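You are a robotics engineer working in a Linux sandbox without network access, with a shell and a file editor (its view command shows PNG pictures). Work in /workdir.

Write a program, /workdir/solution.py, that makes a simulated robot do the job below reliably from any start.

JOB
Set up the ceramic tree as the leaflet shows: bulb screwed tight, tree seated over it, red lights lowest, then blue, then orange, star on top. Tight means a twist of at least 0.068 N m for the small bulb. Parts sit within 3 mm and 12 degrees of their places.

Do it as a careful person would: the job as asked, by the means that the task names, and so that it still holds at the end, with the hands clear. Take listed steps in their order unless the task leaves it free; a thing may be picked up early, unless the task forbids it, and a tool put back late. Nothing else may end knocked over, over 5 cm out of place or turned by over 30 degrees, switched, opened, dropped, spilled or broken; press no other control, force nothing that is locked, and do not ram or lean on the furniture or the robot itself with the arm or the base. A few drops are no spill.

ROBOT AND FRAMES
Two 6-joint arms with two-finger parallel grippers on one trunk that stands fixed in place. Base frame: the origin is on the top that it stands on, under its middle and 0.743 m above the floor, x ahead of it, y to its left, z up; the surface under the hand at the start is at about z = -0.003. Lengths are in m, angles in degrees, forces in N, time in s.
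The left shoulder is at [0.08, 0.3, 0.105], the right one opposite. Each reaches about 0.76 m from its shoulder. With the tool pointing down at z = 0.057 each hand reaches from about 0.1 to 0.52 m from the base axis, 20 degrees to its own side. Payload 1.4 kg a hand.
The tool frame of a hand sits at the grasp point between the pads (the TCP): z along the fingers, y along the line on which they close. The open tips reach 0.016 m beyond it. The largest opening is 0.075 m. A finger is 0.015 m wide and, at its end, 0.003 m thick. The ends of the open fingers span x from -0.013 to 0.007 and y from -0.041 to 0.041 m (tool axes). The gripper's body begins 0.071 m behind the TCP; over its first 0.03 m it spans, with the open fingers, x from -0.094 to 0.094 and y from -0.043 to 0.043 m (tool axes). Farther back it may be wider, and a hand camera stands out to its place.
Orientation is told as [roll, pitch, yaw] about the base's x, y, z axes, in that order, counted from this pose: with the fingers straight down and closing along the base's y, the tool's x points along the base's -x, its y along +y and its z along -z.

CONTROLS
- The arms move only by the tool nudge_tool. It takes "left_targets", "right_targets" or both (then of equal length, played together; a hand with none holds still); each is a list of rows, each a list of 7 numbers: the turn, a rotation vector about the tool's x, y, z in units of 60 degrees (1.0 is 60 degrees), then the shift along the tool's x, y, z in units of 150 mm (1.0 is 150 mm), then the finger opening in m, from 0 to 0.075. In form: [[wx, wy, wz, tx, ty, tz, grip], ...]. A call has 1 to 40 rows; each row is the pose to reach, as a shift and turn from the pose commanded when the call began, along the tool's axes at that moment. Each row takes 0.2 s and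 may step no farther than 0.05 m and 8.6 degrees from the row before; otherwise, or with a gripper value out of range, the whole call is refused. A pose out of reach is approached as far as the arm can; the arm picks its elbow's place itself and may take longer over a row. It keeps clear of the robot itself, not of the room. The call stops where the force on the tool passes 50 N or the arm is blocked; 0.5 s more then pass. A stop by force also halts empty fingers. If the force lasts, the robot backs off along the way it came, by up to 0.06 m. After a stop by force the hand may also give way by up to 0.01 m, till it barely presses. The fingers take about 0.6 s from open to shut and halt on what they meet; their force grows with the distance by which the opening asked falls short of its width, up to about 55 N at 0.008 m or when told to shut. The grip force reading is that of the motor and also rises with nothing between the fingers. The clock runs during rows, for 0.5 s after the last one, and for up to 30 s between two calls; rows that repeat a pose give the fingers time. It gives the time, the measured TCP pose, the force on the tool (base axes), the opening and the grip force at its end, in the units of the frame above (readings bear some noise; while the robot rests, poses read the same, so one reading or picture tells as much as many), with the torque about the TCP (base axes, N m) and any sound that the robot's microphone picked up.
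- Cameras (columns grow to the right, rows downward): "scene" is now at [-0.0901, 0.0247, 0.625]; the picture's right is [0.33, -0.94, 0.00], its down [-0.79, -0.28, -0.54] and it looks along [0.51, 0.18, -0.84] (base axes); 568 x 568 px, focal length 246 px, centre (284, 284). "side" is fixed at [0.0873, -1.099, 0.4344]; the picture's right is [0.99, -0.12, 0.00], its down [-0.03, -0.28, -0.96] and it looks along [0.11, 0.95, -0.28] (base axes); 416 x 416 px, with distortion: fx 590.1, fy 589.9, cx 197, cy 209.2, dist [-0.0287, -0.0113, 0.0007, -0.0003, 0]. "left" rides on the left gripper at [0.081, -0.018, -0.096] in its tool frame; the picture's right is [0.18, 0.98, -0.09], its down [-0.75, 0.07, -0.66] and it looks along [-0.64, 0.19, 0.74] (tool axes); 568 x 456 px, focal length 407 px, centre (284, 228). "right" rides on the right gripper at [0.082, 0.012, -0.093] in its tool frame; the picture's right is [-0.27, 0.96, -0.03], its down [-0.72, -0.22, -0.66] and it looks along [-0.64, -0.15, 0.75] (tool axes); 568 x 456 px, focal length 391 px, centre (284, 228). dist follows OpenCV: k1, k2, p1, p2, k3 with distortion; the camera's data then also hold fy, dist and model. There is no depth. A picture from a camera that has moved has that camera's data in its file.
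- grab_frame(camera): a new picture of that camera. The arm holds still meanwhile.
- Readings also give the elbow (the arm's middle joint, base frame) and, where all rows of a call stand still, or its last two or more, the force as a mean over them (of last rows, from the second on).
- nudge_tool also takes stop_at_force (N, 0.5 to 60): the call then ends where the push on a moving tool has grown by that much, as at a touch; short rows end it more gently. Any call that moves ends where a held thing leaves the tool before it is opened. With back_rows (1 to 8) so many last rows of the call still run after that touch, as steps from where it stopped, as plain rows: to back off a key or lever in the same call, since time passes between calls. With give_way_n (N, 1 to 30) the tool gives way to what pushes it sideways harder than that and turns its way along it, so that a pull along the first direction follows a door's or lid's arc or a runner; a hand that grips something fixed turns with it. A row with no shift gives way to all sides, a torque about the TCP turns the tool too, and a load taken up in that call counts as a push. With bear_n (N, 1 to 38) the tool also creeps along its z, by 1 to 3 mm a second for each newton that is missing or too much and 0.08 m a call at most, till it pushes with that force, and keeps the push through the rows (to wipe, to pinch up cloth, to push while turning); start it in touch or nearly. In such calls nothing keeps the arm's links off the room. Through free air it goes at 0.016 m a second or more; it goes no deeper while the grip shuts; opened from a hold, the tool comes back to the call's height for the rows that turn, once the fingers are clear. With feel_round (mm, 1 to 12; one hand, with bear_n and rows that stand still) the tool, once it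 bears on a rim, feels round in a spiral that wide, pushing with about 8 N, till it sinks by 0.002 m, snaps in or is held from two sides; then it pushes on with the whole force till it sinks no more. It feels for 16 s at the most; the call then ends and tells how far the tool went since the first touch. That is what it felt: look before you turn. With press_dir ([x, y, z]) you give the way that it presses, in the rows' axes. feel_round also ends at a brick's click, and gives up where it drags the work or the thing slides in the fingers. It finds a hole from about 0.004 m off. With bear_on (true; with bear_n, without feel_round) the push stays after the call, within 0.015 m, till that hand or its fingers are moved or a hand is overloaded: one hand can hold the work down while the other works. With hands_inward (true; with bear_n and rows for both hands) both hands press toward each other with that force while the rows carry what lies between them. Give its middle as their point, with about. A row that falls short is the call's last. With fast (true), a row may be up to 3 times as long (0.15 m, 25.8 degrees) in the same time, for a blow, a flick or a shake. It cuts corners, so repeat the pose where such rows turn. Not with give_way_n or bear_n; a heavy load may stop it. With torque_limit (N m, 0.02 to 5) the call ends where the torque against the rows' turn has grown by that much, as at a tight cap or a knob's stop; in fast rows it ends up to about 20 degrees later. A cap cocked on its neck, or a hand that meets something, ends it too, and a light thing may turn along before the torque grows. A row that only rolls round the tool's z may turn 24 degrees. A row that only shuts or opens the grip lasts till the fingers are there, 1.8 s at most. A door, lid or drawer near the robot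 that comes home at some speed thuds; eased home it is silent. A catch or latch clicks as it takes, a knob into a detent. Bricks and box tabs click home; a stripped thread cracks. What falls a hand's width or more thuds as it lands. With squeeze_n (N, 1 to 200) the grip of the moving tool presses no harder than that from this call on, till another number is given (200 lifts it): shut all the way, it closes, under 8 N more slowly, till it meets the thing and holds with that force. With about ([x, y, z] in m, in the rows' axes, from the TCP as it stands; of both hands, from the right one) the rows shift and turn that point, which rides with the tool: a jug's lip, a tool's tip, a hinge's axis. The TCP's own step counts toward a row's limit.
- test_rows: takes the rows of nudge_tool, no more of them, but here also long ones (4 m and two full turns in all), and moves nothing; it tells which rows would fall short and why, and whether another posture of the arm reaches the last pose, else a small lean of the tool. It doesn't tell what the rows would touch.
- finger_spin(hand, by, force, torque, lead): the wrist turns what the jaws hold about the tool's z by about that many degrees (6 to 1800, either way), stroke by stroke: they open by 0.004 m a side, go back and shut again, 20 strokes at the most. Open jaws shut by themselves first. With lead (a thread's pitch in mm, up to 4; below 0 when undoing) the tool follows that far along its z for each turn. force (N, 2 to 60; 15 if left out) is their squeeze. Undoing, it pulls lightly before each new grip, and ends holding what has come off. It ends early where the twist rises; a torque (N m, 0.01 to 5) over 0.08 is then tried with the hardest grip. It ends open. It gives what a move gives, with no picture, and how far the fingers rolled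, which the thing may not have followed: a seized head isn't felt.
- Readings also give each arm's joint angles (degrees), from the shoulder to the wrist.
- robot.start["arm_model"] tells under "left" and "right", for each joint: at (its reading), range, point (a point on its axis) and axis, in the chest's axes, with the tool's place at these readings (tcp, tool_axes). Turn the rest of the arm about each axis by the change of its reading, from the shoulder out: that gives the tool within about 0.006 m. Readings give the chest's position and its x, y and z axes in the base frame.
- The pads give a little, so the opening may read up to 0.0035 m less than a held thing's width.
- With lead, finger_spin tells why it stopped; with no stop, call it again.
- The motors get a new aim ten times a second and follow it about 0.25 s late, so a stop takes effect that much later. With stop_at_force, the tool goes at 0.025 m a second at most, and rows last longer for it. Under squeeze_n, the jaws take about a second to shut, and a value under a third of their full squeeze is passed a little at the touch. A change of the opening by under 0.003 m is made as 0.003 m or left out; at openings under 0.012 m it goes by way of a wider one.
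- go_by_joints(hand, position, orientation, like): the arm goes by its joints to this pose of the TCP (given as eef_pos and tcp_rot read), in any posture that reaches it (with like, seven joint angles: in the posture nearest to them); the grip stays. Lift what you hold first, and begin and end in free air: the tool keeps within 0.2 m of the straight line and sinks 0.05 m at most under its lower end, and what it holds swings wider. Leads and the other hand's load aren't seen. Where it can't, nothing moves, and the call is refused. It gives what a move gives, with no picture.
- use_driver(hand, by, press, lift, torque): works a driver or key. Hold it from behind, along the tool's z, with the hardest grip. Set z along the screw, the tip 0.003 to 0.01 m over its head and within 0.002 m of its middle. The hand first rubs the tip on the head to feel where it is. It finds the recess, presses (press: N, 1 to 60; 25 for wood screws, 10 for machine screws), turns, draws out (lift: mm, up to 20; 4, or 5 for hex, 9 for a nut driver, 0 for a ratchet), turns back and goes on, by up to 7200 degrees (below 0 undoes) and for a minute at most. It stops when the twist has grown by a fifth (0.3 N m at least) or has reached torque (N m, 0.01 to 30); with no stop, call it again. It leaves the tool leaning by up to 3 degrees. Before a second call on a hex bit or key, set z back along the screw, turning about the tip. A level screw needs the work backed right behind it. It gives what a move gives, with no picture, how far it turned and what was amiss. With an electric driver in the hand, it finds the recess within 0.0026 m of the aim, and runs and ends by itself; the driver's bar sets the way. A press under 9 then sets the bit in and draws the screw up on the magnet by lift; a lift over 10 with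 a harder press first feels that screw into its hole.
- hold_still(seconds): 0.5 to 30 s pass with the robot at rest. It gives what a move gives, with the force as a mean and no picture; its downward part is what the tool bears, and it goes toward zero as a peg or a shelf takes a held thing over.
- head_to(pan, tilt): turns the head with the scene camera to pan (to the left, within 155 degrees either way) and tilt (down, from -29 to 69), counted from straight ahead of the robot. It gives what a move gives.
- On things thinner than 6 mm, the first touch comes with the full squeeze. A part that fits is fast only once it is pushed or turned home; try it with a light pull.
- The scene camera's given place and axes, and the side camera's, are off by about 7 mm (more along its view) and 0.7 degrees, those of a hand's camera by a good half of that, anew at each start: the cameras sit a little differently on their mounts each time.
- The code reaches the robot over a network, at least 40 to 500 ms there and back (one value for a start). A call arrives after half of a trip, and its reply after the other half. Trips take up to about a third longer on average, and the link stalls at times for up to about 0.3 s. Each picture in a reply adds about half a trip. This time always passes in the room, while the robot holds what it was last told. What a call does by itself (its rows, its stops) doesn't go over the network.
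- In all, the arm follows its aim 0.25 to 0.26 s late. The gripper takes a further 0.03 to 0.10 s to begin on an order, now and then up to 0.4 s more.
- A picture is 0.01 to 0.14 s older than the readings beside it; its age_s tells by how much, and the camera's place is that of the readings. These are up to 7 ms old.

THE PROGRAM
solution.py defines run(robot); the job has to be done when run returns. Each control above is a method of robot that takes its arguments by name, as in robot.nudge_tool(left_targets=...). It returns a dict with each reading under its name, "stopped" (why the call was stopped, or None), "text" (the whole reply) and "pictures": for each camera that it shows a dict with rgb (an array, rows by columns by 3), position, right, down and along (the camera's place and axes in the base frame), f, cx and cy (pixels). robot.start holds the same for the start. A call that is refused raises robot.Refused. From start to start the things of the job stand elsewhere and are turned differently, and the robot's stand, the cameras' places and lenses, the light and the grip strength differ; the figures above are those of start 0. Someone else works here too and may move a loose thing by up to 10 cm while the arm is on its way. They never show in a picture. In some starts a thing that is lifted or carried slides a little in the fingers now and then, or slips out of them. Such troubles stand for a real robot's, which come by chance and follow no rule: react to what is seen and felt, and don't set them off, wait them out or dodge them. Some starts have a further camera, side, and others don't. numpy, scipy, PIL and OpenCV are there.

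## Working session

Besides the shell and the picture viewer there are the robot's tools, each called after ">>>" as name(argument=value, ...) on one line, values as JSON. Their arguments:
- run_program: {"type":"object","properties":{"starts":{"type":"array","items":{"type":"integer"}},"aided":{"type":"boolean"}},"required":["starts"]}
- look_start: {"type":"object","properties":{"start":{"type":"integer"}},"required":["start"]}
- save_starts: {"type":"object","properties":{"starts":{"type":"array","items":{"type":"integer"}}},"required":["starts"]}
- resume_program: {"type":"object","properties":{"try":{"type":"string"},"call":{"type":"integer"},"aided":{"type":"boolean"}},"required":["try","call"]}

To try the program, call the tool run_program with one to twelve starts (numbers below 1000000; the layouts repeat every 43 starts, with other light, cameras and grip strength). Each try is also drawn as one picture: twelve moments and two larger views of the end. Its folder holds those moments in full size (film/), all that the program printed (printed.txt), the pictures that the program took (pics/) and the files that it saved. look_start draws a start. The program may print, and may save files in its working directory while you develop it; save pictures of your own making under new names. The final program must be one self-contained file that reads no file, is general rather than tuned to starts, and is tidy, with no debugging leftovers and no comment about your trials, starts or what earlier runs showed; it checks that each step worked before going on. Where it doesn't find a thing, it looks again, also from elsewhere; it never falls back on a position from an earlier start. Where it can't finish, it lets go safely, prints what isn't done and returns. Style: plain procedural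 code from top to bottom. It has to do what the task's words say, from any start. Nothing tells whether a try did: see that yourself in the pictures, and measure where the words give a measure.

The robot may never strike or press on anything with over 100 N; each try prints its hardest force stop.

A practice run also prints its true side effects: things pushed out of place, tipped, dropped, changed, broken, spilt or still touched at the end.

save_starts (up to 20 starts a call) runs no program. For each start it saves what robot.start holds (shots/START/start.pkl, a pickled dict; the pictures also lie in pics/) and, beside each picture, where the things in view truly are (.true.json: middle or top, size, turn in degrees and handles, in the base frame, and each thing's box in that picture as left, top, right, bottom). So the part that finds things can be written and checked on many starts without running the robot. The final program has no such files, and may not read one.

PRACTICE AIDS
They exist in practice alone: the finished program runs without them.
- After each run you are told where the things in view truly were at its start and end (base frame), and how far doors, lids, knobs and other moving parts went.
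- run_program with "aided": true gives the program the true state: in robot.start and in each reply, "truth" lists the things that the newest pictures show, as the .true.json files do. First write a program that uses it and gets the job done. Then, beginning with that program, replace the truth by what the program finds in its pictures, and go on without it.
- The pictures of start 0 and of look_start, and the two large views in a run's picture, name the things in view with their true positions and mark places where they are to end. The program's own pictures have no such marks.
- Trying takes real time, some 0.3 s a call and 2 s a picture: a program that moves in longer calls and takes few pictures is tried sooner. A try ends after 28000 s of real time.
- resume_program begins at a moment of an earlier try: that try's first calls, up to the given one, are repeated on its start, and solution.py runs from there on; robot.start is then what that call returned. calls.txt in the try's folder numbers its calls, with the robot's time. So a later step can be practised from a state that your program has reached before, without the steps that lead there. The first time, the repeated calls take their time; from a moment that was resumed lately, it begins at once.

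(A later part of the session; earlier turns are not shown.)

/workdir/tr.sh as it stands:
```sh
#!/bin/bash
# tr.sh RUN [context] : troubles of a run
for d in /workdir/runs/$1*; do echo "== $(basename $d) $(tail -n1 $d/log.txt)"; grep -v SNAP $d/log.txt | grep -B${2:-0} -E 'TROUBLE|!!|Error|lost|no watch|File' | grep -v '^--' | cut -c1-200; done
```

```bash
cd /workdir && for s in 156 70 113; do ./tr.sh 031_start$s 5 | cut -c1-175; done; for s in 110 113 153 156 70 130; do echo $s; grep -h -E ' (move red|push)' runs/031_start$s/log.txt | cut -c1-100; done
```

```text
== 031_start156 1014 1698s p344 size 1.037 table -2.1 real 2168 cpu 262
421 708s p131   bring red 15 [0.0,0.0,-0.1] slip [0.3,0.1,0.2,0.2,-0.6,-0.1] [4.1,-0.9,0.4] 
425 714s p132   bring red 8 [0.4,0.1,1.3] slip [0.4,0.1,0.2,0.2,-0.8,-0.0] [3.4,-0.4,1.1] 
428 718s p133   bring red 1.5 [0.2,-0.2,0.9] slip [0.4,0.1,0.2,0.2,-0.9,0.1] [6.1,-1.9,0.0] 
433 724s p135 put red [-1.3,-1.1,1.3,-1.6,2.6,-0.4]
433 724s p135 move red 76 left None cost 5.86 lean 90
436 743s p136 TROUBLE the red is not seen where it was
444 758s p139 check_on red 76 0 3
444 758s p139 lost red 76
602 1023s p195   bring blue 1.5 [0.7,-0.4,-0.2] slip [-0.6,0.8,-0.4,1.6,-0.2,0.2] [2.1,-0.5,1.5] 
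607 1032s p197 put blue [-0.1,0.1,0.8,-0.0,-0.2,-0.1]
607 1032s p197 move blue 53 left None cost 6.04 lean 90
616 1056s p201 take blue 53 miss [-0.2,0.0,-0.5,0.5,0.4,0.2]
617 1059s p201   width 12.3 12.9 force 18.7
621 1067s p202 !! nudge_tool stopped in row 12 (left hand): the held thing left the tool; the commanded pose is now the measured one left joints allow a turn about the tool's 
623 1069s p202 TROUBLE the left arm was stopped on its way
633 1088s p205 check_on blue 53 0 3
633 1088s p205 lost blue 53
930 1557s p311   bring orange 8 [0.2,-0.1,2.0] slip [-0.1,0.0,-0.0,0.3,0.4,-0.8] [-0.2,2.8,-0.8] 
933 1560s p313   bring orange 1.5 [-0.3,-0.5,-1.3] slip [-0.1,0.1,-0.1,0.4,0.4,-0.9] [-0.6,3.1,0.4] 
940 1569s p317 put orange [-0.5,-0.2,1.1,-1.9,1.8,-1.4]
940 1569s p317 move star 75 left ('star', 0) cost 0.16 lean -40
956 1598s p321 take star 75 miss [-0.8,4.2,-3.6,0.6,0.6,0.4]
956 1598s p321 TROUBLE the fingers don't get round the star
== 031_start70 1217 1958s p439 size 1.040 table -3.0 real 2494 cpu 339
420 664s p131   bring red 15 [-15.8,7.1,3.3] slip [0.3,0.7,-0.9,-0.5,0.2,0.2] [-1.6,-0.1,-1.8] 
424 669s p132   bring red 15 [-17.9,8.7,0.1] slip [0.3,0.7,-0.9,-0.5,0.2,0.2] [-1.7,1.9,-1.6] 
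428 674s p133   bring red 15 [-17.5,7.7,3.2] slip [0.3,0.7,-0.9,-0.6,0.2,0.3] [-3.3,2.0,-2.1] 
432 678s p134   bring red 15 [-18.5,8.4,2.1] slip [0.3,0.7,-0.9,-0.6,0.2,0.4] [-0.1,-0.7,0.1] 
432 678s p134 RIM 0
435 684s p135 !! nudge_tool None left hand out of reach, approached as far as the arm can: row 9 (row 9: joint 4 at its end (1 is at the shoulder); short by 0.004 m and 2.0 de
437 685s p135 TROUBLE the left hand was stopped
439 688s p135 put aside red [260.0,254.0,31.2] 2.93
452 716s p138 check_on red 75 0 3
452 716s p138 lost red 75
493 781s p154   bring red 8 [-0.1,-0.2,0.0] slip [0.1,0.6,0.2,1.1,-0.2,-0.2] [-0.8,0.9,0.9] 
496 784s p156   bring red 1.5 [0.0,-0.3,-1.5] slip [0.1,0.6,0.2,1.1,-0.2,-0.3] [-0.1,1.6,1.5] 
503 792s p160 put red [-0.3,0.0,0.1,-0.4,0.3,0.3]
509 808s p162 check_on star 31 2 2
509 808s p162 move red 35 left None cost 9.3 lean 70
514 832s p163 TROUBLE the red is not seen where it was
524 856s p166 check_on red 35 0 3
524 856s p166 lost red 35
585 948s p187   bring red 1.5 [-0.0,0.2,-2.1] slip [0.4,2.9,-0.8,7.4,-1.0,1.7] [0.0,1.6,2.0] 
592 955s p191 put red [-0.3,-1.9,-0.2,-2.6,-0.7,0.4]
592 955s p191 move red 81 right ('red', 3) cost 4.9 lean 20
606 990s p195 take red 81 miss [0.2,-0.1,0.4,0.5,0.7,0.5]
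607 994s p195   width 12.5 12.9 force 18.8
610 998s p196 TROUBLE the red can't be put there as it is held
1016 1620s p363 check_on blue 76 2 2
1021 1630s p365 check_on red 32 2 2
1021 1630s p365 move orange 66 right ('orange', 1) cost 3.42 lean 70
1036 1654s p369 take orange 66 miss [0.2,1.5,-0.8,0.2,0.3,0.4]
1037 1657s p369   width 12.5 12.9 force 17.5
1045 1670s p372 TROUBLE the orange is not seen where it was
1072 1705s p385 move orange 64 right ('orange', 3) cost 5.73 lean -90
1083 1735s p389 take orange 64 miss [-0.5,-0.3,-0.7,-0.6,0.5,0.1]
1084 1737s p389   width 12.3 12.9 force 18.5
1097 1761s p395 relocate [True, False]
1097 1761s p395   bring orange 15 [-0.5,0.0,-0.0] slip [-0.1,-0.3,0.3,0.1,-0.1,-0.3] [0.2,0.7,1.6] 
1100 1764s p397 TROUBLE the orange is not seen where it was
== 031_start113 1029 1816s p351 size 1.038 table -1.6 real 2209 cpu 265
611 1060s p196   bring blue 15 [0.5,-0.2,1.3] slip [-0.4,-0.3,0.3,-1.4,-0.5,-0.8] [3.4,-1.2,0.0] 
614 1064s p197   bring blue 8 [-0.3,-0.2,-1.0] slip [-0.4,-0.3,0.3,-1.3,-0.4,-0.8] [2.6,-1.3,0.5] 
616 1067s p198   bring blue 1.5 [0.9,-0.4,0.5] slip [-0.5,-0.3,0.4,-1.3,-0.4,-0.9] [3.1,-1.9,2.7] 
621 1074s p200 put blue [-0.1,0.3,0.3,-0.5,-0.2,0.3]
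621 1074s p200 move blue 52 left None cost 6.06 lean 90
624 1095s p201 TROUBLE the blue is not seen where it was
632 1111s p204 check_on blue 52 0 3
632 1111s p204 lost blue 52
110
327 515s p93 move red 76 left ('red', 0) cost 0.799 lean 10
361 568s p105 move red 29 left ('red', 1) cost 1.45 lean -40
402 624s p123 move red 54 right ('red', 2) cost 2.05 lean -40
493 750s p163 best push 3.68
493 750s p163 push red 28 right [-10.3,-57.1,0.0]
515 806s p168 move red 85 right None cost 12.8 lean -180
549 861s p179 move red 85 right None cost 6.68 lean 60
623 964s p211 move red 85 right ('red', 3) cost 1.35 lean -50
113
242 432s p55 move red 34 left None cost 1.05 lean 90
322 554s p88 move red 63 left ('red', 1) cost 1.28 lean 10
368 634s p106 move red 37 left ('red', 0) cost 1.47 lean -40
410 708s p124 move red 62 left ('red', 3) cost 5.04 lean 20
457 803s p137 move red 34 right None cost 5.84 lean 60
506 889s p157 move red 34 right ('red', 2) cost 1.02 lean -50
153
309 608s p85 move red 34 left ('red', 0) cost 0.94 lean 10
343 678s p97 move red 79 left ('red', 1) cost 0.918 lean -40
383 750s p115 move red 54 right ('red', 2) cost 2.24 lean -40
423 817s p133 best push 4.88
423 817s p133 push red 53 right [-57.8,4.2,0.0]
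448 893s p139 best push 9.38
448 893s p139 push red 121 right [-26.0,10.5,0.0]
469 952s p145 best push 3.88
469 952s p145 push red 127 right [0.6,-28.0,0.0]
488 1005s p150 best push 2.75
488 1005s p150 push red 132 right [6.1,-57.7,0.0]
511 1071s p156 move red 136 right None cost 6.99 lean 60
551 1156s p169 move red 136 right ('red', 3) cost 1.27 lean -50
156
230 400s p52 move red 76 left None cost 1.09 lean 90
317 523s p87 move red 49 left ('red', 1) cost 1.5 lean -40
358 586s p105 move red 77 right ('red', 2) cost 1.9 lean -40
394 645s p123 move red 50 left ('red', 3) cost 5.07 lean 20
433 724s p135 move red 76 left None cost 5.86 lean 90
453 778s p142 move red 86 left None cost 5.89 lean -90
484 838s p153 move red 86 left ('red', 0) cost 3.94 lean -60
70
232 385s p53 move red 35 left None cost 1 lean 90
307 488s p86 move red 32 left ('red', 1) cost 1.31 lean -40
349 549s p104 move red 59 right ('red', 2) cost 1.91 lean -40
389 612s p122 move red 75 left ('red', 3) cost 3.91 lean 0
461 735s p142 move red 79 left ('red', 0) cost 2.22 lean -60
509 808s p162 move red 35 left None cost 9.3 lean 70
528 863s p168 move red 81 left None cost 9.93 lean 50
592 955s p191 move red 81 right ('red', 3) cost 4.9 lean 20
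612 1002s p196 move red 81 right None cost 7.15 lean 25
639 1047s p209 move red 81 left ('red', 3) cost 4.22 lean 0
130
345 657s p92 move red 44 right ('red', 3) cost 1.39 lean -40
386 736s p110 move red 45 left ('red', 0) cost 2.34 lean 0
424 817s p122 move red 43 left ('red', 1) cost 3.14 lean -40
465 887s p140 move red 25 left ('red', 2) cost 3.55 lean 20
```

>>> run_program(starts=[173,177,180,181,184,185,187,193,197,198,200,201])

```text
start 173: the program ran to its end; ended at 1864 s after 1075 calls; force stops 0; side effects: none; picture: runs/032_start173/film.png
truly, at the start (base frame, m): tree base middle [0.301, 0.197, 0.013], turned 24.0 degrees; ceramic tree middle [0.214, 0.405, 0.081], turned 19.0 degrees; peg light middle [0.401, 0.048, 0.011], turned 60.0 degrees; peg light middle [0.422, -0.114, 0.011], turned 80.0 degrees; peg light middle [0.392, -0.119, 0.011], turned 48.0 degrees; peg light middle [0.304, -0.141, 0.011], turned -146.0 degrees; peg light middle [0.191, 0.006, 0.011], turned 124.0 degrees; peg light middle [0.412, -0.003, 0.011], turned 10.0 degrees; peg light middle [0.348, 0.062, 0.011], turned 21.0 degrees; peg light middle [0.268, -0.115, 0.015], turned 86.0 degrees; peg light middle [0.259, -0.076, 0.015], turned 146.0 degrees; peg light middle [0.345, -0.136, 0.011], turned -103.0 degrees; peg light middle [0.225, 0.034, 0.011], turned -13.0 degrees; peg light middle [0.423, -0.046, 0.011], turned 44.0 degrees; star middle [0.386, -0.048, 0.027], turned 146.0 degrees; small bulb middle [0.286, 0.051, 0.002], turned -28.0 degrees
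truly, at the end (base frame, m): tree base middle [0.301, 0.198, 0.013], turned 24.0 degrees; ceramic tree middle [0.301, 0.197, 0.11], turned -64.0 degrees; peg light middle [0.237, 0.22, 0.047], turned -19.0 degrees; peg light middle [0.325, 0.262, 0.047], turned 63.0 degrees; peg light middle [0.366, 0.175, 0.047], turned 79.0 degrees; peg light middle [0.279, 0.133, 0.047], turned -180.0 degrees; peg light middle [0.351, 0.221, 0.09], turned 170.0 degrees; peg light middle [0.278, 0.247, 0.09], turned -40.0 degrees; peg light middle [0.325, 0.148, 0.09], turned 27.0 degrees; peg light middle [0.252, 0.173, 0.09], turned -90.0 degrees; peg light middle [0.339, 0.184, 0.134], turned -50.0 degrees; peg light middle [0.288, 0.159, 0.134], turned -135.0 degrees; peg light middle [0.263, 0.211, 0.134], turned 45.0 degrees; peg light middle [0.315, 0.236, 0.134], turned 125.0 degrees; star middle [0.302, 0.198, 0.219], turned 114.0 degrees; small bulb middle [0.301, 0.198, 0.047], turned 51.0 degrees
Mishap: the red is not seen where it was
The tree is set up.

start 177: the program ran to its end; ended at 1523 s after 973 calls; force stops 0; side effects: none; picture: runs/032_start177/film.png
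truly, at the start (base frame, m): tree base middle [0.298, 0.104, 0.021], turned 35.0 degrees; ceramic tree middle [0.23, 0.386, 0.095], turned -27.0 degrees; peg light middle [0.267, -0.095, 0.024], turned 72.0 degrees; peg light middle [0.348, -0.245, 0.005], turned -173.0 degrees; peg light middle [0.176, -0.046, 0.005], turned -70.0 degrees; peg light middle [0.45, -0.23, 0.005], turned 12.0 degrees; peg light middle [0.261, -0.051, 0.024], turned -176.0 degrees; peg light middle [0.295, 0.017, 0.005], turned 16.0 degrees; peg light middle [0.36, -0.126, 0.024], turned 155.0 degrees; peg light middle [0.273, -0.138, 0.024], turned 112.0 degrees; peg light middle [0.334, 0.007, 0.018], turned 48.0 degrees; peg light middle [0.311, -0.089, 0.024], turned 43.0 degrees; peg light middle [0.409, -0.237, 0.005], turned -168.0 degrees; peg light middle [0.366, -0.17, 0.024], turned 179.0 degrees; star middle [0.413, -0.119, 0.036], turned -23.0 degrees; small bulb middle [0.401, -0.032, 0.031], turned -129.0 degrees
truly, at the end (base frame, m): tree base middle [0.297, 0.104, 0.021], turned 35.0 degrees; ceramic tree middle [0.298, 0.104, 0.127], turned -54.0 degrees; peg light middle [0.31, 0.177, 0.058], turned -12.0 degrees; peg light middle [0.371, 0.091, 0.058], turned 44.0 degrees; peg light middle [0.286, 0.03, 0.058], turned -8.0 degrees; peg light middle [0.225, 0.115, 0.058], turned 137.0 degrees; peg light middle [0.249, 0.069, 0.105], turned 108.0 degrees; peg light middle [0.263, 0.152, 0.105], turned 132.0 degrees; peg light middle [0.333, 0.055, 0.105], turned -51.0 degrees; peg light middle [0.347, 0.139, 0.105], turned 4.0 degrees; peg light middle [0.254, 0.11, 0.153], turned -32.0 degrees; peg light middle [0.291, 0.06, 0.153], turned 12.0 degrees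; peg light middle [0.342, 0.097, 0.153], turned 107.0 degrees; peg light middle [0.305, 0.147, 0.153], turned 152.0 degrees; star middle [0.298, 0.103, 0.245], turned -56.0 degrees; small bulb middle [0.297, 0.104, 0.058], turned 85.0 degrees
Mishap: the tree is not seen where it was
The tree is set up.

start 180: the program ran to its end; ended at 6087 s after 3916 calls; force stops 0; side effects: none; picture: runs/032_start180/film.png
truly, at the start (base frame, m): tree base middle [0.259, 0.216, 0.013], turned -63.0 degrees; ceramic tree middle [0.28, 0.43, 0.085], turned 27.0 degrees; peg light middle [0.303, 0.038, 0.011], turned 32.0 degrees; peg light middle [0.209, -0.107, 0.016], turned -95.0 degrees; peg light middle [0.244, -0.149, 0.011], turned 94.0 degrees; peg light middle [0.184, -0.017, 0.016], turned -107.0 degrees; peg light middle [0.167, -0.099, 0.016], turned -135.0 degrees; peg light middle [0.211, 0.058, 0.011], turned -89.0 degrees; peg light middle [0.25, -0.116, 0.016], turned 164.0 degrees; peg light middle [0.266, 0.044, 0.011], turned -135.0 degrees; peg light middle [0.217, -0.066, 0.016], turned -112.0 degrees; peg light middle [0.337, -0.1, 0.011], turned -3.0 degrees; peg light middle [0.302, -0.163, 0.011], turned 144.0 degrees; peg light middle [0.181, 0.065, 0.011], turned -48.0 degrees; star middle [0.308, -0.085, 0.027], turned -87.0 degrees; small bulb middle [0.368, 0.014, 0.003], turned 64.0 degrees
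truly, at the end (base frame, m): tree base middle [0.177, 0.27, 0.013], turned -63.0 degrees; ceramic tree middle [0.319, 0.178, 0.085], turned 170.0 degrees; peg light middle [0.303, 0.038, 0.011], turned 32.0 degrees; peg light middle [0.209, -0.107, 0.016], turned -95.0 degrees; peg light middle [0.244, -0.149, 0.011], turned 94.0 degrees; peg light middle [0.184, -0.017, 0.016], turned -107.0 degrees; peg light middle [0.167, -0.099, 0.016], turned -135.0 degrees; peg light middle [0.211, 0.058, 0.011], turned -89.0 degrees; peg light middle [0.25, -0.116, 0.016], turned 164.0 degrees; peg light middle [0.266, 0.044, 0.011], turned -135.0 degrees; peg light middle [0.217, -0.066, 0.016], turned -112.0 degrees; peg light middle [0.337, -0.1, 0.011], turned -3.0 degrees; peg light middle [0.181, 0.065, 0.011], turned -48.0 degrees; star middle [0.308, -0.085, 0.027], turned -87.0 degrees; small bulb middle [0.177, 0.27, 0.049], turned 100.0 degrees; cream cleanser middle [0.242, 0.631, 0.099], turned -43.0 degrees
Mishap: the base is not seen where it was
Mishap: the base is not seen where it was
Mishap: the left hand was stopped
Mishap: the tree is not seen where it was
Mishap: the tree does not go into its place
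Mishap: the tree does not go into its place
Mishap: the left hand was stopped
Mishap: the tree does not go into its place
Mishap: the tree is not seen where it was
Mishap: the tree does not go into its place
Mishap: the left hand was stopped
Mishap: the left hand was stopped
Mishap: the tree does not go into its place
Mishap: the left hand was stopped
Mishap: the tree is not seen where it was
Mishap: the tree is not seen where it was
Mishap: the tree is not seen where it was
Mishap: the tree does not go into its place
Mishap: the tree is not seen where it was
Mishap: the tree is not seen where it was
Not done: 1 x tree not in place, 4 x red not in place, 4 x blue not in place, 4 x orange not in place, 1 x star not in place

start 181: the program ran to its end; ended at 1435 s after 885 calls; force stops 0; side effects: none; picture: runs/032_start181/film.png
truly, at the start (base frame, m): tree base middle [0.224, 0.124, 0.014], turned -30.0 degrees; ceramic tree middle [0.247, 0.382, 0.091], turned 7.0 degrees; peg light middle [0.168, -0.107, 0.018], turned -82.0 degrees; peg light middle [0.214, -0.064, 0.018], turned 154.0 degrees; peg light middle [0.259, -0.066, 0.018], turned 14.0 degrees; peg light middle [0.383, -0.175, -0.002], turned 83.0 degrees; peg light middle [0.17, -0.062, 0.018], turned 54.0 degrees; peg light middle [0.255, -0.155, 0.018], turned -26.0 degrees; peg light middle [0.207, -0.224, -0.002], turned -167.0 degrees; peg light middle [0.172, -0.017, 0.018], turned -147.0 degrees; peg light middle [0.083, -0.042, -0.002], turned 137.0 degrees; peg light middle [0.212, -0.109, 0.018], turned -81.0 degrees; peg light middle [0.261, -0.021, 0.018], turned 58.0 degrees; peg light middle [0.175, -0.208, -0.002], turned 179.0 degrees; star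 middle [0.311, -0.113, 0.03], turned -94.0 degrees; small bulb middle [0.316, -0.024, 0.025], turned -154.0 degrees
truly, at the end (base frame, m): tree base middle [0.224, 0.123, 0.014], turned -30.0 degrees; ceramic tree middle [0.225, 0.122, 0.123], turned -30.0 degrees; peg light middle [0.298, 0.141, 0.053], turned 142.0 degrees; peg light middle [0.244, 0.048, 0.053], turned 135.0 degrees; peg light middle [0.151, 0.102, 0.053], turned 50.0 degrees; peg light middle [0.205, 0.195, 0.053], turned 74.0 degrees; peg light middle [0.194, 0.069, 0.101], turned 26.0 degrees; peg light middle [0.172, 0.152, 0.101], turned 3.0 degrees; peg light middle [0.278, 0.092, 0.101], turned 113.0 degrees; peg light middle [0.255, 0.175, 0.101], turned -54.0 degrees; peg light middle [0.268, 0.133, 0.149], turned 34.0 degrees; peg light middle [0.181, 0.11, 0.149], turned 178.0 degrees; peg light middle [0.213, 0.165, 0.149], turned -5.0 degrees; peg light middle [0.236, 0.078, 0.149], turned 26.0 degrees; star middle [0.225, 0.121, 0.243], turned -31.0 degrees; small bulb middle [0.224, 0.123, 0.053], turned -82.0 degrees
The tree is set up.

start 184: the program ran to its end; ended at 1740 s after 939 calls; force stops 0; side effects: none; picture: runs/032_start184/film.png
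truly, at the start (base frame, m): tree base middle [0.358, 0.168, 0.013], turned -91.0 degrees; ceramic tree middle [0.377, 0.382, 0.085], turned 48.0 degrees; peg light middle [0.237, -0.058, 0.016], turned 135.0 degrees; peg light middle [0.345, -0.194, -0.002], turned 164.0 degrees; peg light middle [0.207, -0.126, 0.011], turned -73.0 degrees; peg light middle [0.339, 0.003, 0.016], turned 107.0 degrees; peg light middle [0.292, -0.196, -0.002], turned -14.0 degrees; peg light middle [0.391, -0.009, 0.013], turned 59.0 degrees; peg light middle [0.307, -0.119, 0.016], turned 101.0 degrees; peg light middle [0.402, -0.09, 0.011], turned -37.0 degrees; peg light middle [0.298, 0.013, 0.016], turned 148.0 degrees; peg light middle [0.379, -0.168, 0.011], turned -109.0 degrees; peg light middle [0.267, -0.109, 0.016], turned 7.0 degrees; peg light middle [0.223, 0.058, 0.011], turned -48.0 degrees; star middle [0.367, -0.091, 0.028], turned 76.0 degrees; small bulb middle [0.409, 0.025, 0.002], turned -163.0 degrees
truly, at the end (base frame, m): tree base middle [0.358, 0.168, 0.013], turned -91.0 degrees; ceramic tree middle [0.359, 0.167, 0.115], turned -2.0 degrees; peg light middle [0.41, 0.215, 0.049], turned -23.0 degrees; peg light middle [0.407, 0.115, 0.049], turned 98.0 degrees; peg light middle [0.307, 0.119, 0.049], turned -117.0 degrees; peg light middle [0.31, 0.219, 0.049], turned 117.0 degrees; peg light middle [0.356, 0.11, 0.094], turned -144.0 degrees; peg light middle [0.361, 0.224, 0.094], turned -63.0 degrees; peg light middle [0.415, 0.165, 0.094], turned 144.0 degrees; peg light middle [0.302, 0.17, 0.094], turned -140.0 degrees; peg light middle [0.387, 0.136, 0.139], turned 56.0 degrees; peg light middle [0.328, 0.139, 0.139], turned -9.0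 degrees; peg light middle [0.39, 0.196, 0.139], turned -18.0 degrees; peg light middle [0.33, 0.198, 0.139], turned -55.0 degrees; star middle [0.359, 0.167, 0.227], turned 177.0 degrees; small bulb middle [0.358, 0.168, 0.049], turned -138.0 degrees
The tree is set up.

start 185: the program ran to its end; ended at 1518 s after 998 calls; force stops 0; side effects: none; picture: runs/032_start185/film.png
truly, at the start (base frame, m): tree base middle [0.368, 0.068, 0.014], turned -175.0 degrees; ceramic tree middle [0.278, 0.275, 0.084], turned 92.0 degrees; peg light middle [0.261, -0.012, 0.012], turned 50.0 degrees; peg light middle [0.277, -0.052, 0.017], turned 89.0 degrees; peg light middle [0.377, -0.226, 0.012], turned -170.0 degrees; peg light middle [0.311, -0.218, 0.012], turned 116.0 degrees; peg light middle [0.304, -0.139, 0.017], turned -66.0 degrees; peg light middle [0.264, -0.133, 0.017], turned -41.0 degrees; peg light middle [0.298, -0.18, 0.017], turned 176.0 degrees; peg light middle [0.317, -0.058, 0.017], turned 20.0 degrees; peg light middle [0.197, -0.2, 0.012], turned -37.0 degrees; peg light middle [0.225, -0.01, 0.012], turned -120.0 degrees; peg light middle [0.223, -0.126, 0.017], turned -117.0 degrees; peg light middle [0.23, -0.086, 0.017], turned -13.0 degrees; star middle [0.354, -0.147, 0.028], turned -90.0 degrees; small bulb middle [0.398, -0.072, 0.003], turned 133.0 degrees
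truly, at the end (base frame, m): tree base middle [0.369, 0.068, 0.014], turned -175.0 degrees; ceramic tree middle [0.37, 0.068, 0.113], turned 95.0 degrees; peg light middle [0.316, 0.113, 0.049], turned 91.0 degrees; peg light middle [0.414, 0.121, 0.049], turned -33.0 degrees; peg light middle [0.423, 0.023, 0.049], turned 171.0 degrees; peg light middle [0.325, 0.014, 0.049], turned 82.0 degrees; peg light middle [0.375, 0.012, 0.093], turned 14.0 degrees; peg light middle [0.425, 0.073, 0.093], turned -28.0 degrees; peg light middle [0.365, 0.123, 0.093], turned 112.0 degrees; peg light middle [0.314, 0.063, 0.093], turned 21.0 degrees; peg light middle [0.338, 0.094, 0.137], turned 21.0 degrees; peg light middle [0.396, 0.099, 0.137], turned -108.0 degrees; peg light middle [0.401, 0.042, 0.137], turned -126.0 degrees; peg light middle [0.343, 0.037, 0.137], turned 16.0 degrees; star middle [0.37, 0.068, 0.224], turned -84.0 degrees; small bulb middle [0.369, 0.068, 0.049], turned 168.0 degrees
The tree is set up.

start 187: the program ran to its end; ended at 1447 s after 910 calls; force stops 0; side effects: none; picture: runs/032_start187/film.png
truly, at the start (base frame, m): tree base middle [0.323, 0.182, 0.02], turned -35.0 degrees; ceramic tree middle [0.522, 0.378, 0.089], turned -97.0 degrees; peg light middle [0.271, -0.092, 0.018], turned 5.0 degrees; peg light middle [0.187, 0.057, 0.023], turned -49.0 degrees; peg light middle [0.154, -0.027, 0.023], turned -20.0 degrees; peg light middle [0.127, 0.003, 0.023], turned 112.0 degrees; peg light middle [0.181, -0.057, 0.023], turned 30.0 degrees; peg light middle [0.212, -0.031, 0.023], turned 171.0 degrees; peg light middle [0.157, 0.03, 0.023], turned -152.0 degrees; peg light middle [0.288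, 0.061, 0.018], turned -175.0 degrees; peg light middle [0.201, 0.126, 0.018], turned 162.0 degrees; peg light middle [0.242, -0.003, 0.023], turned -150.0 degrees; star middle [0.245, -0.067, 0.034], turned -58.0 degrees; small bulb middle [0.346, -0.002, 0.009], turned -12.0 degrees; junior shampoo bottle middle [0.416, 0.589, 0.102], turned 56.0 degrees; peg board middle [0.213, -0.002, 0.007], turned -138.0 degrees
truly, at the end (base frame, m): tree base middle [0.324, 0.183, 0.02], turned -37.0 degrees; ceramic tree middle [0.324, 0.182, 0.118], turned -128.0 degrees; peg light middle [0.256, 0.174, 0.055], turned -116.0 degrees; peg light middle [0.332, 0.114, 0.055], turned -161.0 degrees; peg light middle [0.392, 0.191, 0.055], turned 66.0 degrees; peg light middle [0.316, 0.251, 0.055], turned 35.0 degrees; peg light middle [0.29, 0.139, 0.099], turned -27.0 degrees; peg light middle [0.367, 0.149, 0.099], turned 66.0 degrees; peg light middle [0.358, 0.226, 0.099], turned 65.0 degrees; peg light middle [0.28, 0.217, 0.099], turned 99.0 degrees; peg light middle [0.329, 0.142, 0.142], turned -153.0 degrees; peg light middle [0.319, 0.223, 0.142], turned 70.0 degrees; peg light middle [0.364, 0.187, 0.142], turned -124.0 degrees; peg light middle [0.284, 0.177, 0.142], turned -155.0 degrees; star middle [0.324, 0.182, 0.228], turned -39.0 degrees; junior shampoo bottle middle [0.416, 0.589, 0.102], turned 56.0 degrees
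Mishap: the bulb is not seen where it was
The tree is set up.

start 193: the program ran to its end; ended at 1545 s after 952 calls; force stops 0; side effects: none; picture: runs/032_start193/film.png
truly, at the start (base frame, m): tree base middle [0.265, 0.322, 0.011], turned -166.0 degrees; ceramic tree middle [0.146, 0.487, 0.081], turned 71.0 degrees; peg light middle [0.267, 0.126, 0.014], turned 4.0 degrees; peg light middle [0.236, 0.077, 0.014], turned 131.0 degrees; peg light middle [0.316, 0.095, 0.014], turned -123.0 degrees; peg light middle [0.294, 0.006, 0.014], turned -120.0 degrees; peg light middle [0.285, 0.046, 0.014], turned -76.0 degrees; peg light middle [0.227, 0.117, 0.014], turned 108.0 degrees; peg light middle [0.334, 0.015, 0.014], turned 35.0 degrees; peg light middle [0.41, 0.065, 0.009], turned 115.0 degrees; peg light middle [0.329, -0.023, 0.009], turned 140.0 degrees; peg light middle [0.194, 0.143, 0.009], turned -141.0 degrees; peg light middle [0.278, 0.163, 0.009], turned -2.0 degrees; peg light middle [0.329, 0.209, -0.004], turned -170.0 degrees; star middle [0.374, 0.066, 0.025], turned 90.0 degrees; small bulb middle [0.39, 0.157, 0.0], turned -32.0 degrees
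truly, at the end (base frame, m): tree base middle [0.264, 0.322, 0.011], turned -165.0 degrees; ceramic tree middle [0.265, 0.322, 0.11], turned 14.0 degrees; peg light middle [0.325, 0.287, 0.046], turned 60.0 degrees; peg light middle [0.23, 0.262, 0.046], turned -2.0 degrees; peg light middle [0.206, 0.358, 0.046], turned -172.0 degrees; peg light middle [0.301, 0.382, 0.046], turned 77.0 degrees; peg light middle [0.252, 0.376, 0.09], turned 92.0 degrees; peg light middle [0.279, 0.268, 0.09], turned 69.0 degrees; peg light middle [0.319, 0.336, 0.09], turned -136.0 degrees; peg light middle [0.211, 0.309, 0.09], turned -14.0 degrees; peg light middle [0.23, 0.343, 0.134], turned -172.0 degrees; peg light middle [0.301, 0.301, 0.134], turned -129.0 degrees; peg light middle [0.244, 0.287, 0.134], turned 82.0 degrees; peg light middle [0.287, 0.358, 0.134], turned 80.0 degrees; star middle [0.266, 0.323, 0.221], turned -165.0 degrees; small bulb middle [0.264, 0.322, 0.046], turned -166.0 degrees
The tree is set up.

start 197: the program ran to its end; ended at 1511 s after 895 calls; force stops 0; side effects: none; picture: runs/032_start197/film.png
truly, at the start (base frame, m): tree base middle [0.298, 0.122, 0.012], turned -103.0 degrees; ceramic tree middle [0.22, 0.339, 0.08], turned 48.0 degrees; peg light middle [0.36, -0.112, 0.01], turned -170.0 degrees; peg light middle [0.234, -0.09, 0.015], turned -4.0 degrees; peg light middle [0.278, -0.127, 0.015], turned -15.0 degrees; peg light middle [0.246, -0.211, 0.015], turned 115.0 degrees; peg light middle [0.206, -0.214, 0.015], turned -82.0 degrees; peg light middle [0.242, -0.171, 0.015], turned 71.0 degrees; peg light middle [0.286, -0.207, 0.015], turned 90.0 degrees; peg light middle [0.211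, -0.245, 0.01], turned -98.0 degrees; peg light middle [0.198, -0.134, 0.015], turned -111.0 degrees; peg light middle [0.161, -0.063, 0.01], turned 84.0 degrees; peg light middle [0.202, -0.056, 0.01], turned -168.0 degrees; peg light middle [0.353, -0.235, 0.01], turned -27.0 degrees; star middle [0.331, -0.162, 0.026], turned -118.0 degrees; small bulb middle [0.323, -0.082, 0.021], turned -98.0 degrees
truly, at the end (base frame, m): tree base middle [0.298, 0.123, 0.012], turned -103.0 degrees; ceramic tree middle [0.299, 0.122, 0.109], turned -13.0 degrees; peg light middle [0.241, 0.086, 0.046], turned -1.0 degrees; peg light middle [0.335, 0.064, 0.046], turned 117.0 degrees; peg light middle [0.357, 0.158, 0.046], turned -139.0 degrees; peg light middle [0.263, 0.18, 0.046], turned 93.0 degrees; peg light middle [0.352, 0.11, 0.089], turned 66.0 degrees; peg light middle [0.246, 0.135, 0.089], turned 98.0 degrees; peg light middle [0.312, 0.175, 0.089], turned 11.0 degrees; peg light middle [0.287, 0.069, 0.089], turned -113.0 degrees; peg light middle [0.32, 0.088, 0.132], turned 1.0 degrees; peg light middle [0.333, 0.144, 0.132], turned -160.0 degrees; peg light middle [0.278, 0.157, 0.132], turned -141.0 degrees; peg light middle [0.265, 0.101, 0.132], turned -94.0 degrees; star middle [0.299, 0.122, 0.217], turned -13.0 degrees; small bulb middle [0.298, 0.123, 0.046], turned -33.0 degrees
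Mishap: the tree is not seen where it was
The tree is set up.

start 198: the program ran to its end; ended at 1604 s after 990 calls; force stops 0; side effects: none; picture: runs/032_start198/film.png
truly, at the start (base frame, m): tree base middle [0.29, 0.107, 0.018], turned 76.0 degrees; ceramic tree middle [0.307, 0.267, 0.093], turned -50.0 degrees; peg light middle [0.393, -0.124, 0.002], turned 89.0 degrees; peg light middle [0.237, -0.127, 0.021], turned -53.0 degrees; peg light middle [0.277, -0.078, 0.021], turned 69.0 degrees; peg light middle [0.241, -0.171, 0.021], turned -71.0 degrees; peg light middle [0.209, 0.015, 0.002], turned 42.0 degrees; peg light middle [0.336, -0.22, 0.002], turned 4.0 degrees; peg light middle [0.193, -0.131, 0.021], turned -57.0 degrees; peg light middle [0.119, -0.034, 0.002], turned -85.0 degrees; peg light middle [0.205, -0.226, 0.002], turned 3.0 degrees; peg light middle [0.228, 0.03, 0.002], turned 9.0 degrees; peg light middle [0.273, -0.034, 0.021], turned -123.0 degrees; star middle [0.335, -0.117, 0.033], turned 128.0 degrees; small bulb middle [0.327, -0.029, 0.028], turned -148.0 degrees; tree leaflet middle [0.518, 0.246, 0.127], turned -84.0 degrees
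truly, at the end (base frame, m): tree base middle [0.356, 0.097, 0.018], turned 76.0 degrees; ceramic tree middle [0.356, 0.096, 0.125], turned -105.0 degrees; peg light middle [0.422, 0.133, 0.056], turned -53.0 degrees; peg light middle [0.394, 0.031, 0.056], turned -9.0 degrees; peg light middle [0.319, 0.161, 0.056], turned 71.0 degrees; peg light middle [0.291, 0.058, 0.056], turned 163.0 degrees; peg light middle [0.415, 0.08, 0.103], turned -53.0 degrees; peg light middle [0.373, 0.154, 0.103], turned 123.0 degrees; peg light middle [0.341, 0.038, 0.103], turned -128.0 degrees; peg light middle [0.298, 0.111, 0.103], turned -45.0 degrees; peg light middle [0.395, 0.119, 0.151], turned 74.0 degrees; peg light middle [0.378, 0.058, 0.151], turned -130.0 degrees; peg light middle [0.335, 0.134, 0.151], turned -119.0 degrees; peg light middle [0.318, 0.074, 0.151], turned -127.0 degrees; star middle [0.356, 0.096, 0.245], turned 163.0 degrees; small bulb middle [0.356, 0.097, 0.055], turned 31.0 degrees
The tree is set up.

start 200: the program ran to its end; ended at 1841 s after 1166 calls; force stops 0; side effects: none; picture: runs/032_start200/film.png
truly, at the start (base frame, m): tree base middle [0.244, 0.214, 0.02], turned 162.0 degrees; ceramic tree middle [0.311, 0.396, 0.098], turned 86.0 degrees; peg light middle [0.215, 0.07, 0.023], turned -118.0 degrees; peg light middle [0.433, -0.001, 0.004], turned 92.0 degrees; peg light middle [0.315, 0.142, 0.004], turned -175.0 degrees; peg light middle [0.261, 0.073, 0.023], turned -23.0 degrees; peg light middle [0.281, -0.129, 0.004], turned 156.0 degrees; peg light middle [0.269, -0.063, 0.023], turned 74.0 degrees; peg light middle [0.092, 0.106, 0.004], turned 162.0 degrees; peg light middle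 [0.312, -0.015, 0.023], turned -103.0 degrees; peg light middle [0.31, -0.142, 0.004], turned -21.0 degrees; peg light middle [0.28, 0.126, 0.004], turned 179.0 degrees; peg light middle [0.343, 0.153, 0.004], turned 5.0 degrees; peg light middle [0.221, -0.02, 0.023], turned -16.0 degrees; star middle [0.367, -0.011, 0.036], turned 23.0 degrees; small bulb middle [0.208, -0.265, 0.008], turned 171.0 degrees
truly, at the end (base frame, m): tree base middle [0.243, 0.214, 0.02], turned 161.0 degrees; ceramic tree middle [0.244, 0.214, 0.13], turned 70.0 degrees; peg light middle [0.313, 0.247, 0.059], turned -10.0 degrees; peg light middle [0.276, 0.145, 0.059], turned 120.0 degrees; peg light middle [0.211, 0.284, 0.059], turned -64.0 degrees; peg light middle [0.174, 0.182, 0.059], turned -174.0 degrees; peg light middle [0.222, 0.157, 0.108], turned 86.0 degrees; peg light middle [0.302, 0.193, 0.108], turned 42.0 degrees; peg light middle [0.186, 0.236, 0.108], turned 22.0 degrees; peg light middle [0.265, 0.272, 0.108], turned 154.0 degrees; peg light middle [0.203, 0.196, 0.157], turned -102.0 degrees; peg light middle [0.225, 0.256, 0.157], turned -160.0 degrees; peg light middle [0.285, 0.233, 0.157], turned -99.0 degrees; peg light middle [0.263, 0.173, 0.157], turned -45.0 degrees; star middle [0.243, 0.215, 0.252], turned -21.0 degrees; small bulb middle [0.243, 0.214, 0.059], turned 80.0 degrees
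The tree is set up.

start 201: the program ran to its end; ended at 1402 s after 868 calls; force stops 0; side effects: none; picture: runs/032_start201/film.png
truly, at the start (base frame, m): tree base middle [0.279, 0.174, 0.017], turned 16.0 degrees; ceramic tree middle [0.203, 0.411, 0.084], turned -5.0 degrees; peg light middle [0.309, 0.015, 0.015], turned -49.0 degrees; peg light middle [0.396, -0.114, 0.015], turned 4.0 degrees; peg light middle [0.342, -0.18, 0.015], turned -90.0 degrees; peg light middle [0.269, -0.024, 0.02], turned 127.0 degrees; peg light middle [0.23, -0.064, 0.02], turned -170.0 degrees; peg light middle [0.308, -0.024, 0.02], turned 65.0 degrees; peg light middle [0.219, -0.183, 0.015], turned 172.0 degrees; peg light middle [0.392, -0.175, 0.015], turned 140.0 degrees; peg light middle [0.395, 0.008, 0.015], turned -69.0 degrees; peg light middle [0.231, 0.013, 0.015], turned 49.0 degrees; peg light middle [0.271, -0.141, 0.02], turned -122.0 degrees; peg light middle [0.309, -0.18, 0.015], turned 146.0 degrees; star middle [0.357, -0.101, 0.031], turned 91.0 degrees; small bulb middle [0.355, -0.023, 0.026], turned 95.0 degrees
truly, at the end (base frame, m): tree base middle [0.279, 0.174, 0.017], turned 15.0 degrees; ceramic tree middle [0.28, 0.174, 0.112], turned -75.0 degrees; peg light middle [0.337, 0.14, 0.051], turned 31.0 degrees; peg light middle [0.313, 0.23, 0.051], turned 7.0 degrees; peg light middle [0.247, 0.116, 0.051], turned -120.0 degrees; peg light middle [0.222, 0.206, 0.051], turned 176.0 degrees; peg light middle [0.331, 0.187, 0.093], turned -94.0 degrees; peg light middle [0.229, 0.16, 0.093], turned -61.0 degrees; peg light middle [0.266, 0.225, 0.093], turned -176.0 degrees; peg light middle [0.293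, 0.122, 0.093], turned 143.0 degrees; peg light middle [0.299, 0.207, 0.134], turned -127.0 degrees; peg light middle [0.314, 0.154, 0.134], turned 121.0 degrees; peg light middle [0.26, 0.14, 0.134], turned -172.0 degrees; peg light middle [0.246, 0.193, 0.134], turned -151.0 degrees; star middle [0.279, 0.174, 0.217], turned -166.0 degrees; small bulb middle [0.279, 0.174, 0.051], turned 163.0 degrees
The tree is set up.
```

```bash
cd /workdir; grep -v -E 'SNAP| pull |found ' runs/032_start180/log.txt | sed -n 8,100p | cut -c1-185
```

```text
29 58s p12 settle board left -102
32 67s p13 settle board left -102
32 67s p13 leaflet moved [-2.0,-5.2,-2.9] bottles [[24.7,65.8,3.4]]
61 161s p25 move bulb 104 right None cost 8.99 lean -180
77 191s p29 take bulb 104 miss [0.8,0.9,-2.1,-0.6,0.8,-0.1]
78 193s p29   width 53.4 53.9 force 12.7
89 210s p33   bring bulb 8 [0.5,0.6,1.4] slip [-0.0,-0.5,1.7,-1.5,-0.3,0.0] [2.8,2.9,-0.4] 
91 213s p34   bring bulb 1.5 [-0.2,-0.6,0.5] slip [-0.0,-0.5,1.7,-1.5,-0.2,0.0] [2.3,2.5,0.7] 
96 220s p36 put bulb [-0.6,-7.0,-3.3,-11.7,-0.3,1.2]
106 246s p39 check_on blue 41 2 3
106 246s p39 move bulb 104 left ('bulb', 0) cost 3.11 lean 60
117 262s p43 take bulb 104 miss [-0.0,0.6,-0.0,0.4,-0.2,-0.2]
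118 265s p43   width 20.9 22.4 force 13.3
126 281s p46 TROUBLE the base is not seen where it was
128 285s p46 put aside bulb [386.0,92.0,18.6] 1.05
138 310s p48 check_on bulb 104 2 2
138 310s p48 move bulb 104 right ('bulb', 0) cost 3.1 lean 60
151 332s p52 take bulb 104 miss [-0.7,-0.7,-0.6,-0.0,0.2,-0.7]
152 335s p52   width 20.8 22.4 force 12.6
158 346s p54 TROUBLE the base is not seen where it was
160 352s p54 put aside bulb [350.0,74.0,18.5] 0.814
166 370s p54 lost base 0
170 380s p55 find_big base 0.858 [178.0,273.6]
172 385s p56 settle base left 27
174 391s p57 settle base left 27
174 391s p57 best push 2.35
174 391s p57 push bulb 104 left [26.3,-9.6,0.0]
188 428s p60 lost bulb 104
192 436s p62 move bulb 114 right None cost 8.4 lean -90
208 467s p66 take bulb 114 miss [1.5,1.2,0.2,0.5,-0.4,-0.2]
209 470s p66   width 20.8 22.4 force 14.7
218 483s p70   bring bulb 8 [2.4,0.2,0.3] slip [-2.6,-0.6,-0.3,-0.1,4.6,1.0] [2.5,1.7,-0.4] 
221 488s p71   bring bulb 1.5 [0.3,-0.6,-0.7] slip [-2.8,-0.6,-0.3,-0.1,4.9,1.2] [-0.7,1.0,1.2] 
226 494s p73 put bulb [-0.2,-6.3,-2.5,-9.0,3.7,-1.0]
226 494s p73 move bulb 114 right ('bulb', 0) cost 2.76 lean -60
239 508s p77 take bulb 114 miss [0.3,-0.0,-1.2,-0.1,0.2,0.4]
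240 511s p77   width 20.9 22.4 force 10
253 534s p83   bring bulb 10 [0.4,0.4,2.6] slip [-0.1,0.0,-0.5,0.7,0.0,0.3] [2.2,3.9,0.1] 
257 538s p85   bring bulb 10 [0.1,-0.1,-1.7] slip [-0.1,-0.0,-0.5,0.6,0.0,0.5] [1.9,3.7,-0.3] 
261 543s p87   bring bulb 4 [-0.7,-0.3,0.5] slip [-0.1,-0.0,-0.5,0.7,0.0,0.3] [2.2,2.9,0.3] 
264 546s p89   bring bulb 0 [-0.1,-0.2,-0.9] slip [-0.0,-0.1,-0.6,0.6,-0.1,0.3] [1.1,2.3,0.9] 
272 557s p93 put bulb [0.1,0.1,-0.3,0.2,0.1,-1.6]
298 604s p96     [-0.4,0.2,5.9] [0.3,0.4,0.9,0.3,0.2,-0.3]
301 607s p97 stroke 30 squeeze 6 twist -0.0122 idle 0.0389 height 35.8
307 618s p98     [-0.5,0.1,4.8] [-0.2,0.5,0.5,0.2,0.3,-0.4]
310 620s p99 stroke 60 squeeze 6 twist 0.00111 idle 0.0389 height 35.6
316 631s p100     [-2.0,-0.2,3.8] [-0.2,0.6,1.7,0.2,-0.0,-0.3]
319 633s p101 stroke 90 squeeze 6 twist -0.00889 idle 0.0389 height 35.4
325 644s p102     [-0.8,-0.3,6.9] [0.2,0.7,0.7,0.3,0.1,-0.3]
328 646s p103 stroke 120 squeeze 6 twist -0.0189 idle 0.0389 height 35.2
334 657s p104     [-0.4,-0.6,3.7] [0.3,0.3,0.7,0.4,-0.0,-0.5]
337 659s p105 stroke 150 squeeze 6 twist -0.0222 idle 0.0389 height 34.9
343 670s p106     [-0.8,0.4,4.2] [0.2,0.6,1.4,0.3,0.1,-0.5]
346 672s p107 stroke 180 squeeze 6 twist -0.0189 idle 0.0389 height 34.6
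352 683s p108     [-1.0,0.4,6.4] [0.3,0.7,0.3,0.2,0.1,-0.3]
355 685s p109 stroke 210 squeeze 6 twist -0.0256 idle 0.0389 height 34.3
361 697s p110     [-1.4,0.7,3.5] [0.6,0.6,1.9,0.2,-0.1,-0.3]
364 699s p111 stroke 240 squeeze 6 twist -0.0222 idle 0.0389 height 34.2
370 710s p112     [-1.4,0.3,4.5] [0.9,0.7,0.7,0.3,-0.2,-0.3]
373 712s p113 stroke 270 squeeze 6 twist -0.0156 idle 0.0389 height 34
379 723s p114     [-1.4,1.4,7.1] [0.3,0.4,0.5,0.2,0.3,-0.3]
382 725s p115 stroke 300 squeeze 6 twist -0.0322 idle 0.0389 height 33.8
388 736s p116     [-1.5,0.3,4.7] [0.7,0.7,1.1,0.4,0.1,-0.3]
391 738s p117 stroke 330 squeeze 6 twist -0.0156 idle 0.0389 height 33.6
397 749s p118     [-1.3,0.7,5.8] [0.2,0.2,0.5,0.4,0.0,-0.1]
400 751s p119 stroke 360 squeeze 6 twist -0.0189 idle 0.0389 height 33.4
406 762s p120     [-1.0,0.4,3.0] [0.6,0.6,1.6,0.3,-0.2,-0.4]
409 765s p121 stroke 390 squeeze 6 twist -0.0122 idle 0.0389 height 33.1
416 777s p122     [-1.5,-0.4,4.8] [0.2,0.4,0.7,0.3,0.2,-0.1]
419 779s p123 stroke 420 squeeze 6 twist -0.0122 idle 0.0389 height 32.9
425 790s p124     [-0.5,-0.1,4.7] [0.4,0.7,1.6,0.2,0.0,-0.3]
428 793s p125 stroke 450 squeeze 6 twist -0.0189 idle 0.0389 height 32.7
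434 803s p126     [0.0,0.6,4.4] [0.5,0.4,0.9,0.4,-0.3,-0.3]
437 806s p127 stroke 480 squeeze 6 twist -0.0122 idle 0.0389 height 32.5
446 821s p128     [-1.0,0.1,3.9] [0.3,0.2,1.9,0.2,0.2,0.1]
449 823s p129 stroke 510 squeeze 6 twist -0.00556 idle 0.0389 height 32.3
458 838s p130     [-1.2,-1.2,5.5] [0.5,0.3,0.9,-0.0,-0.2,0.0]
461 840s p131 stroke 540 squeeze 6 twist -0.0122 idle 0.0389 height 32.1
471 857s p132     [-0.3,-0.1,3.7] [-0.1,0.4,2.1,0.1,0.0,0.1]
474 859s p133 stroke 570 squeeze 6 twist -0.00889 idle 0.0389 height 31.9
484 875s p134     [-0.7,0.7,5.6] [0.4,0.6,0.3,0.1,-0.2,-0.0]
487 877s p135 stroke 600 squeeze 6 twist -0.0222 idle 0.0389 height 31.7
496 892s p136     [-0.8,-1.1,6.5] [0.0,0.0,0.7,0.3,0.2,-0.0]
499 895s p137 stroke 630 squeeze 6 twist -0.00222 idle 0.0389 height 31.5
508 909s p138     [-1.1,0.0,3.3] [-0.0,0.2,2.3,0.1,-0.1,0.1]
511 911s p139 stroke 660 squeeze 6 twist 0.00111 idle 0.0389 height 31.3
520 927s p140     [-1.2,0.7,4.2] [-0.1,0.1,2.5,0.1,0.3,-0.2]
523 929s p141 stroke 690 squeeze 6 twist -0.0322 idle 0.0389 height 31.1
532 944s p142     [0.2,-0.9,10.8] [-0.3,0.0,0.2,0.0,0.2,-0.1]
535 946s p143 stroke 720 squeeze 10 twist -0.0156 idle 0.0389 height 30.8
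544 961s p144     [-0.8,-0.6,10.7] [0.2,0.2,0.6,0.2,0.1,-0.0]
547 964s p145 stroke 750 squeeze 10 twist -0.00556 idle 0.0389 height 30.6
556 979s p146     [-0.4,-0.9,7.2] [0.4,0.5,1.6,-0.2,0.0,0.1]
```

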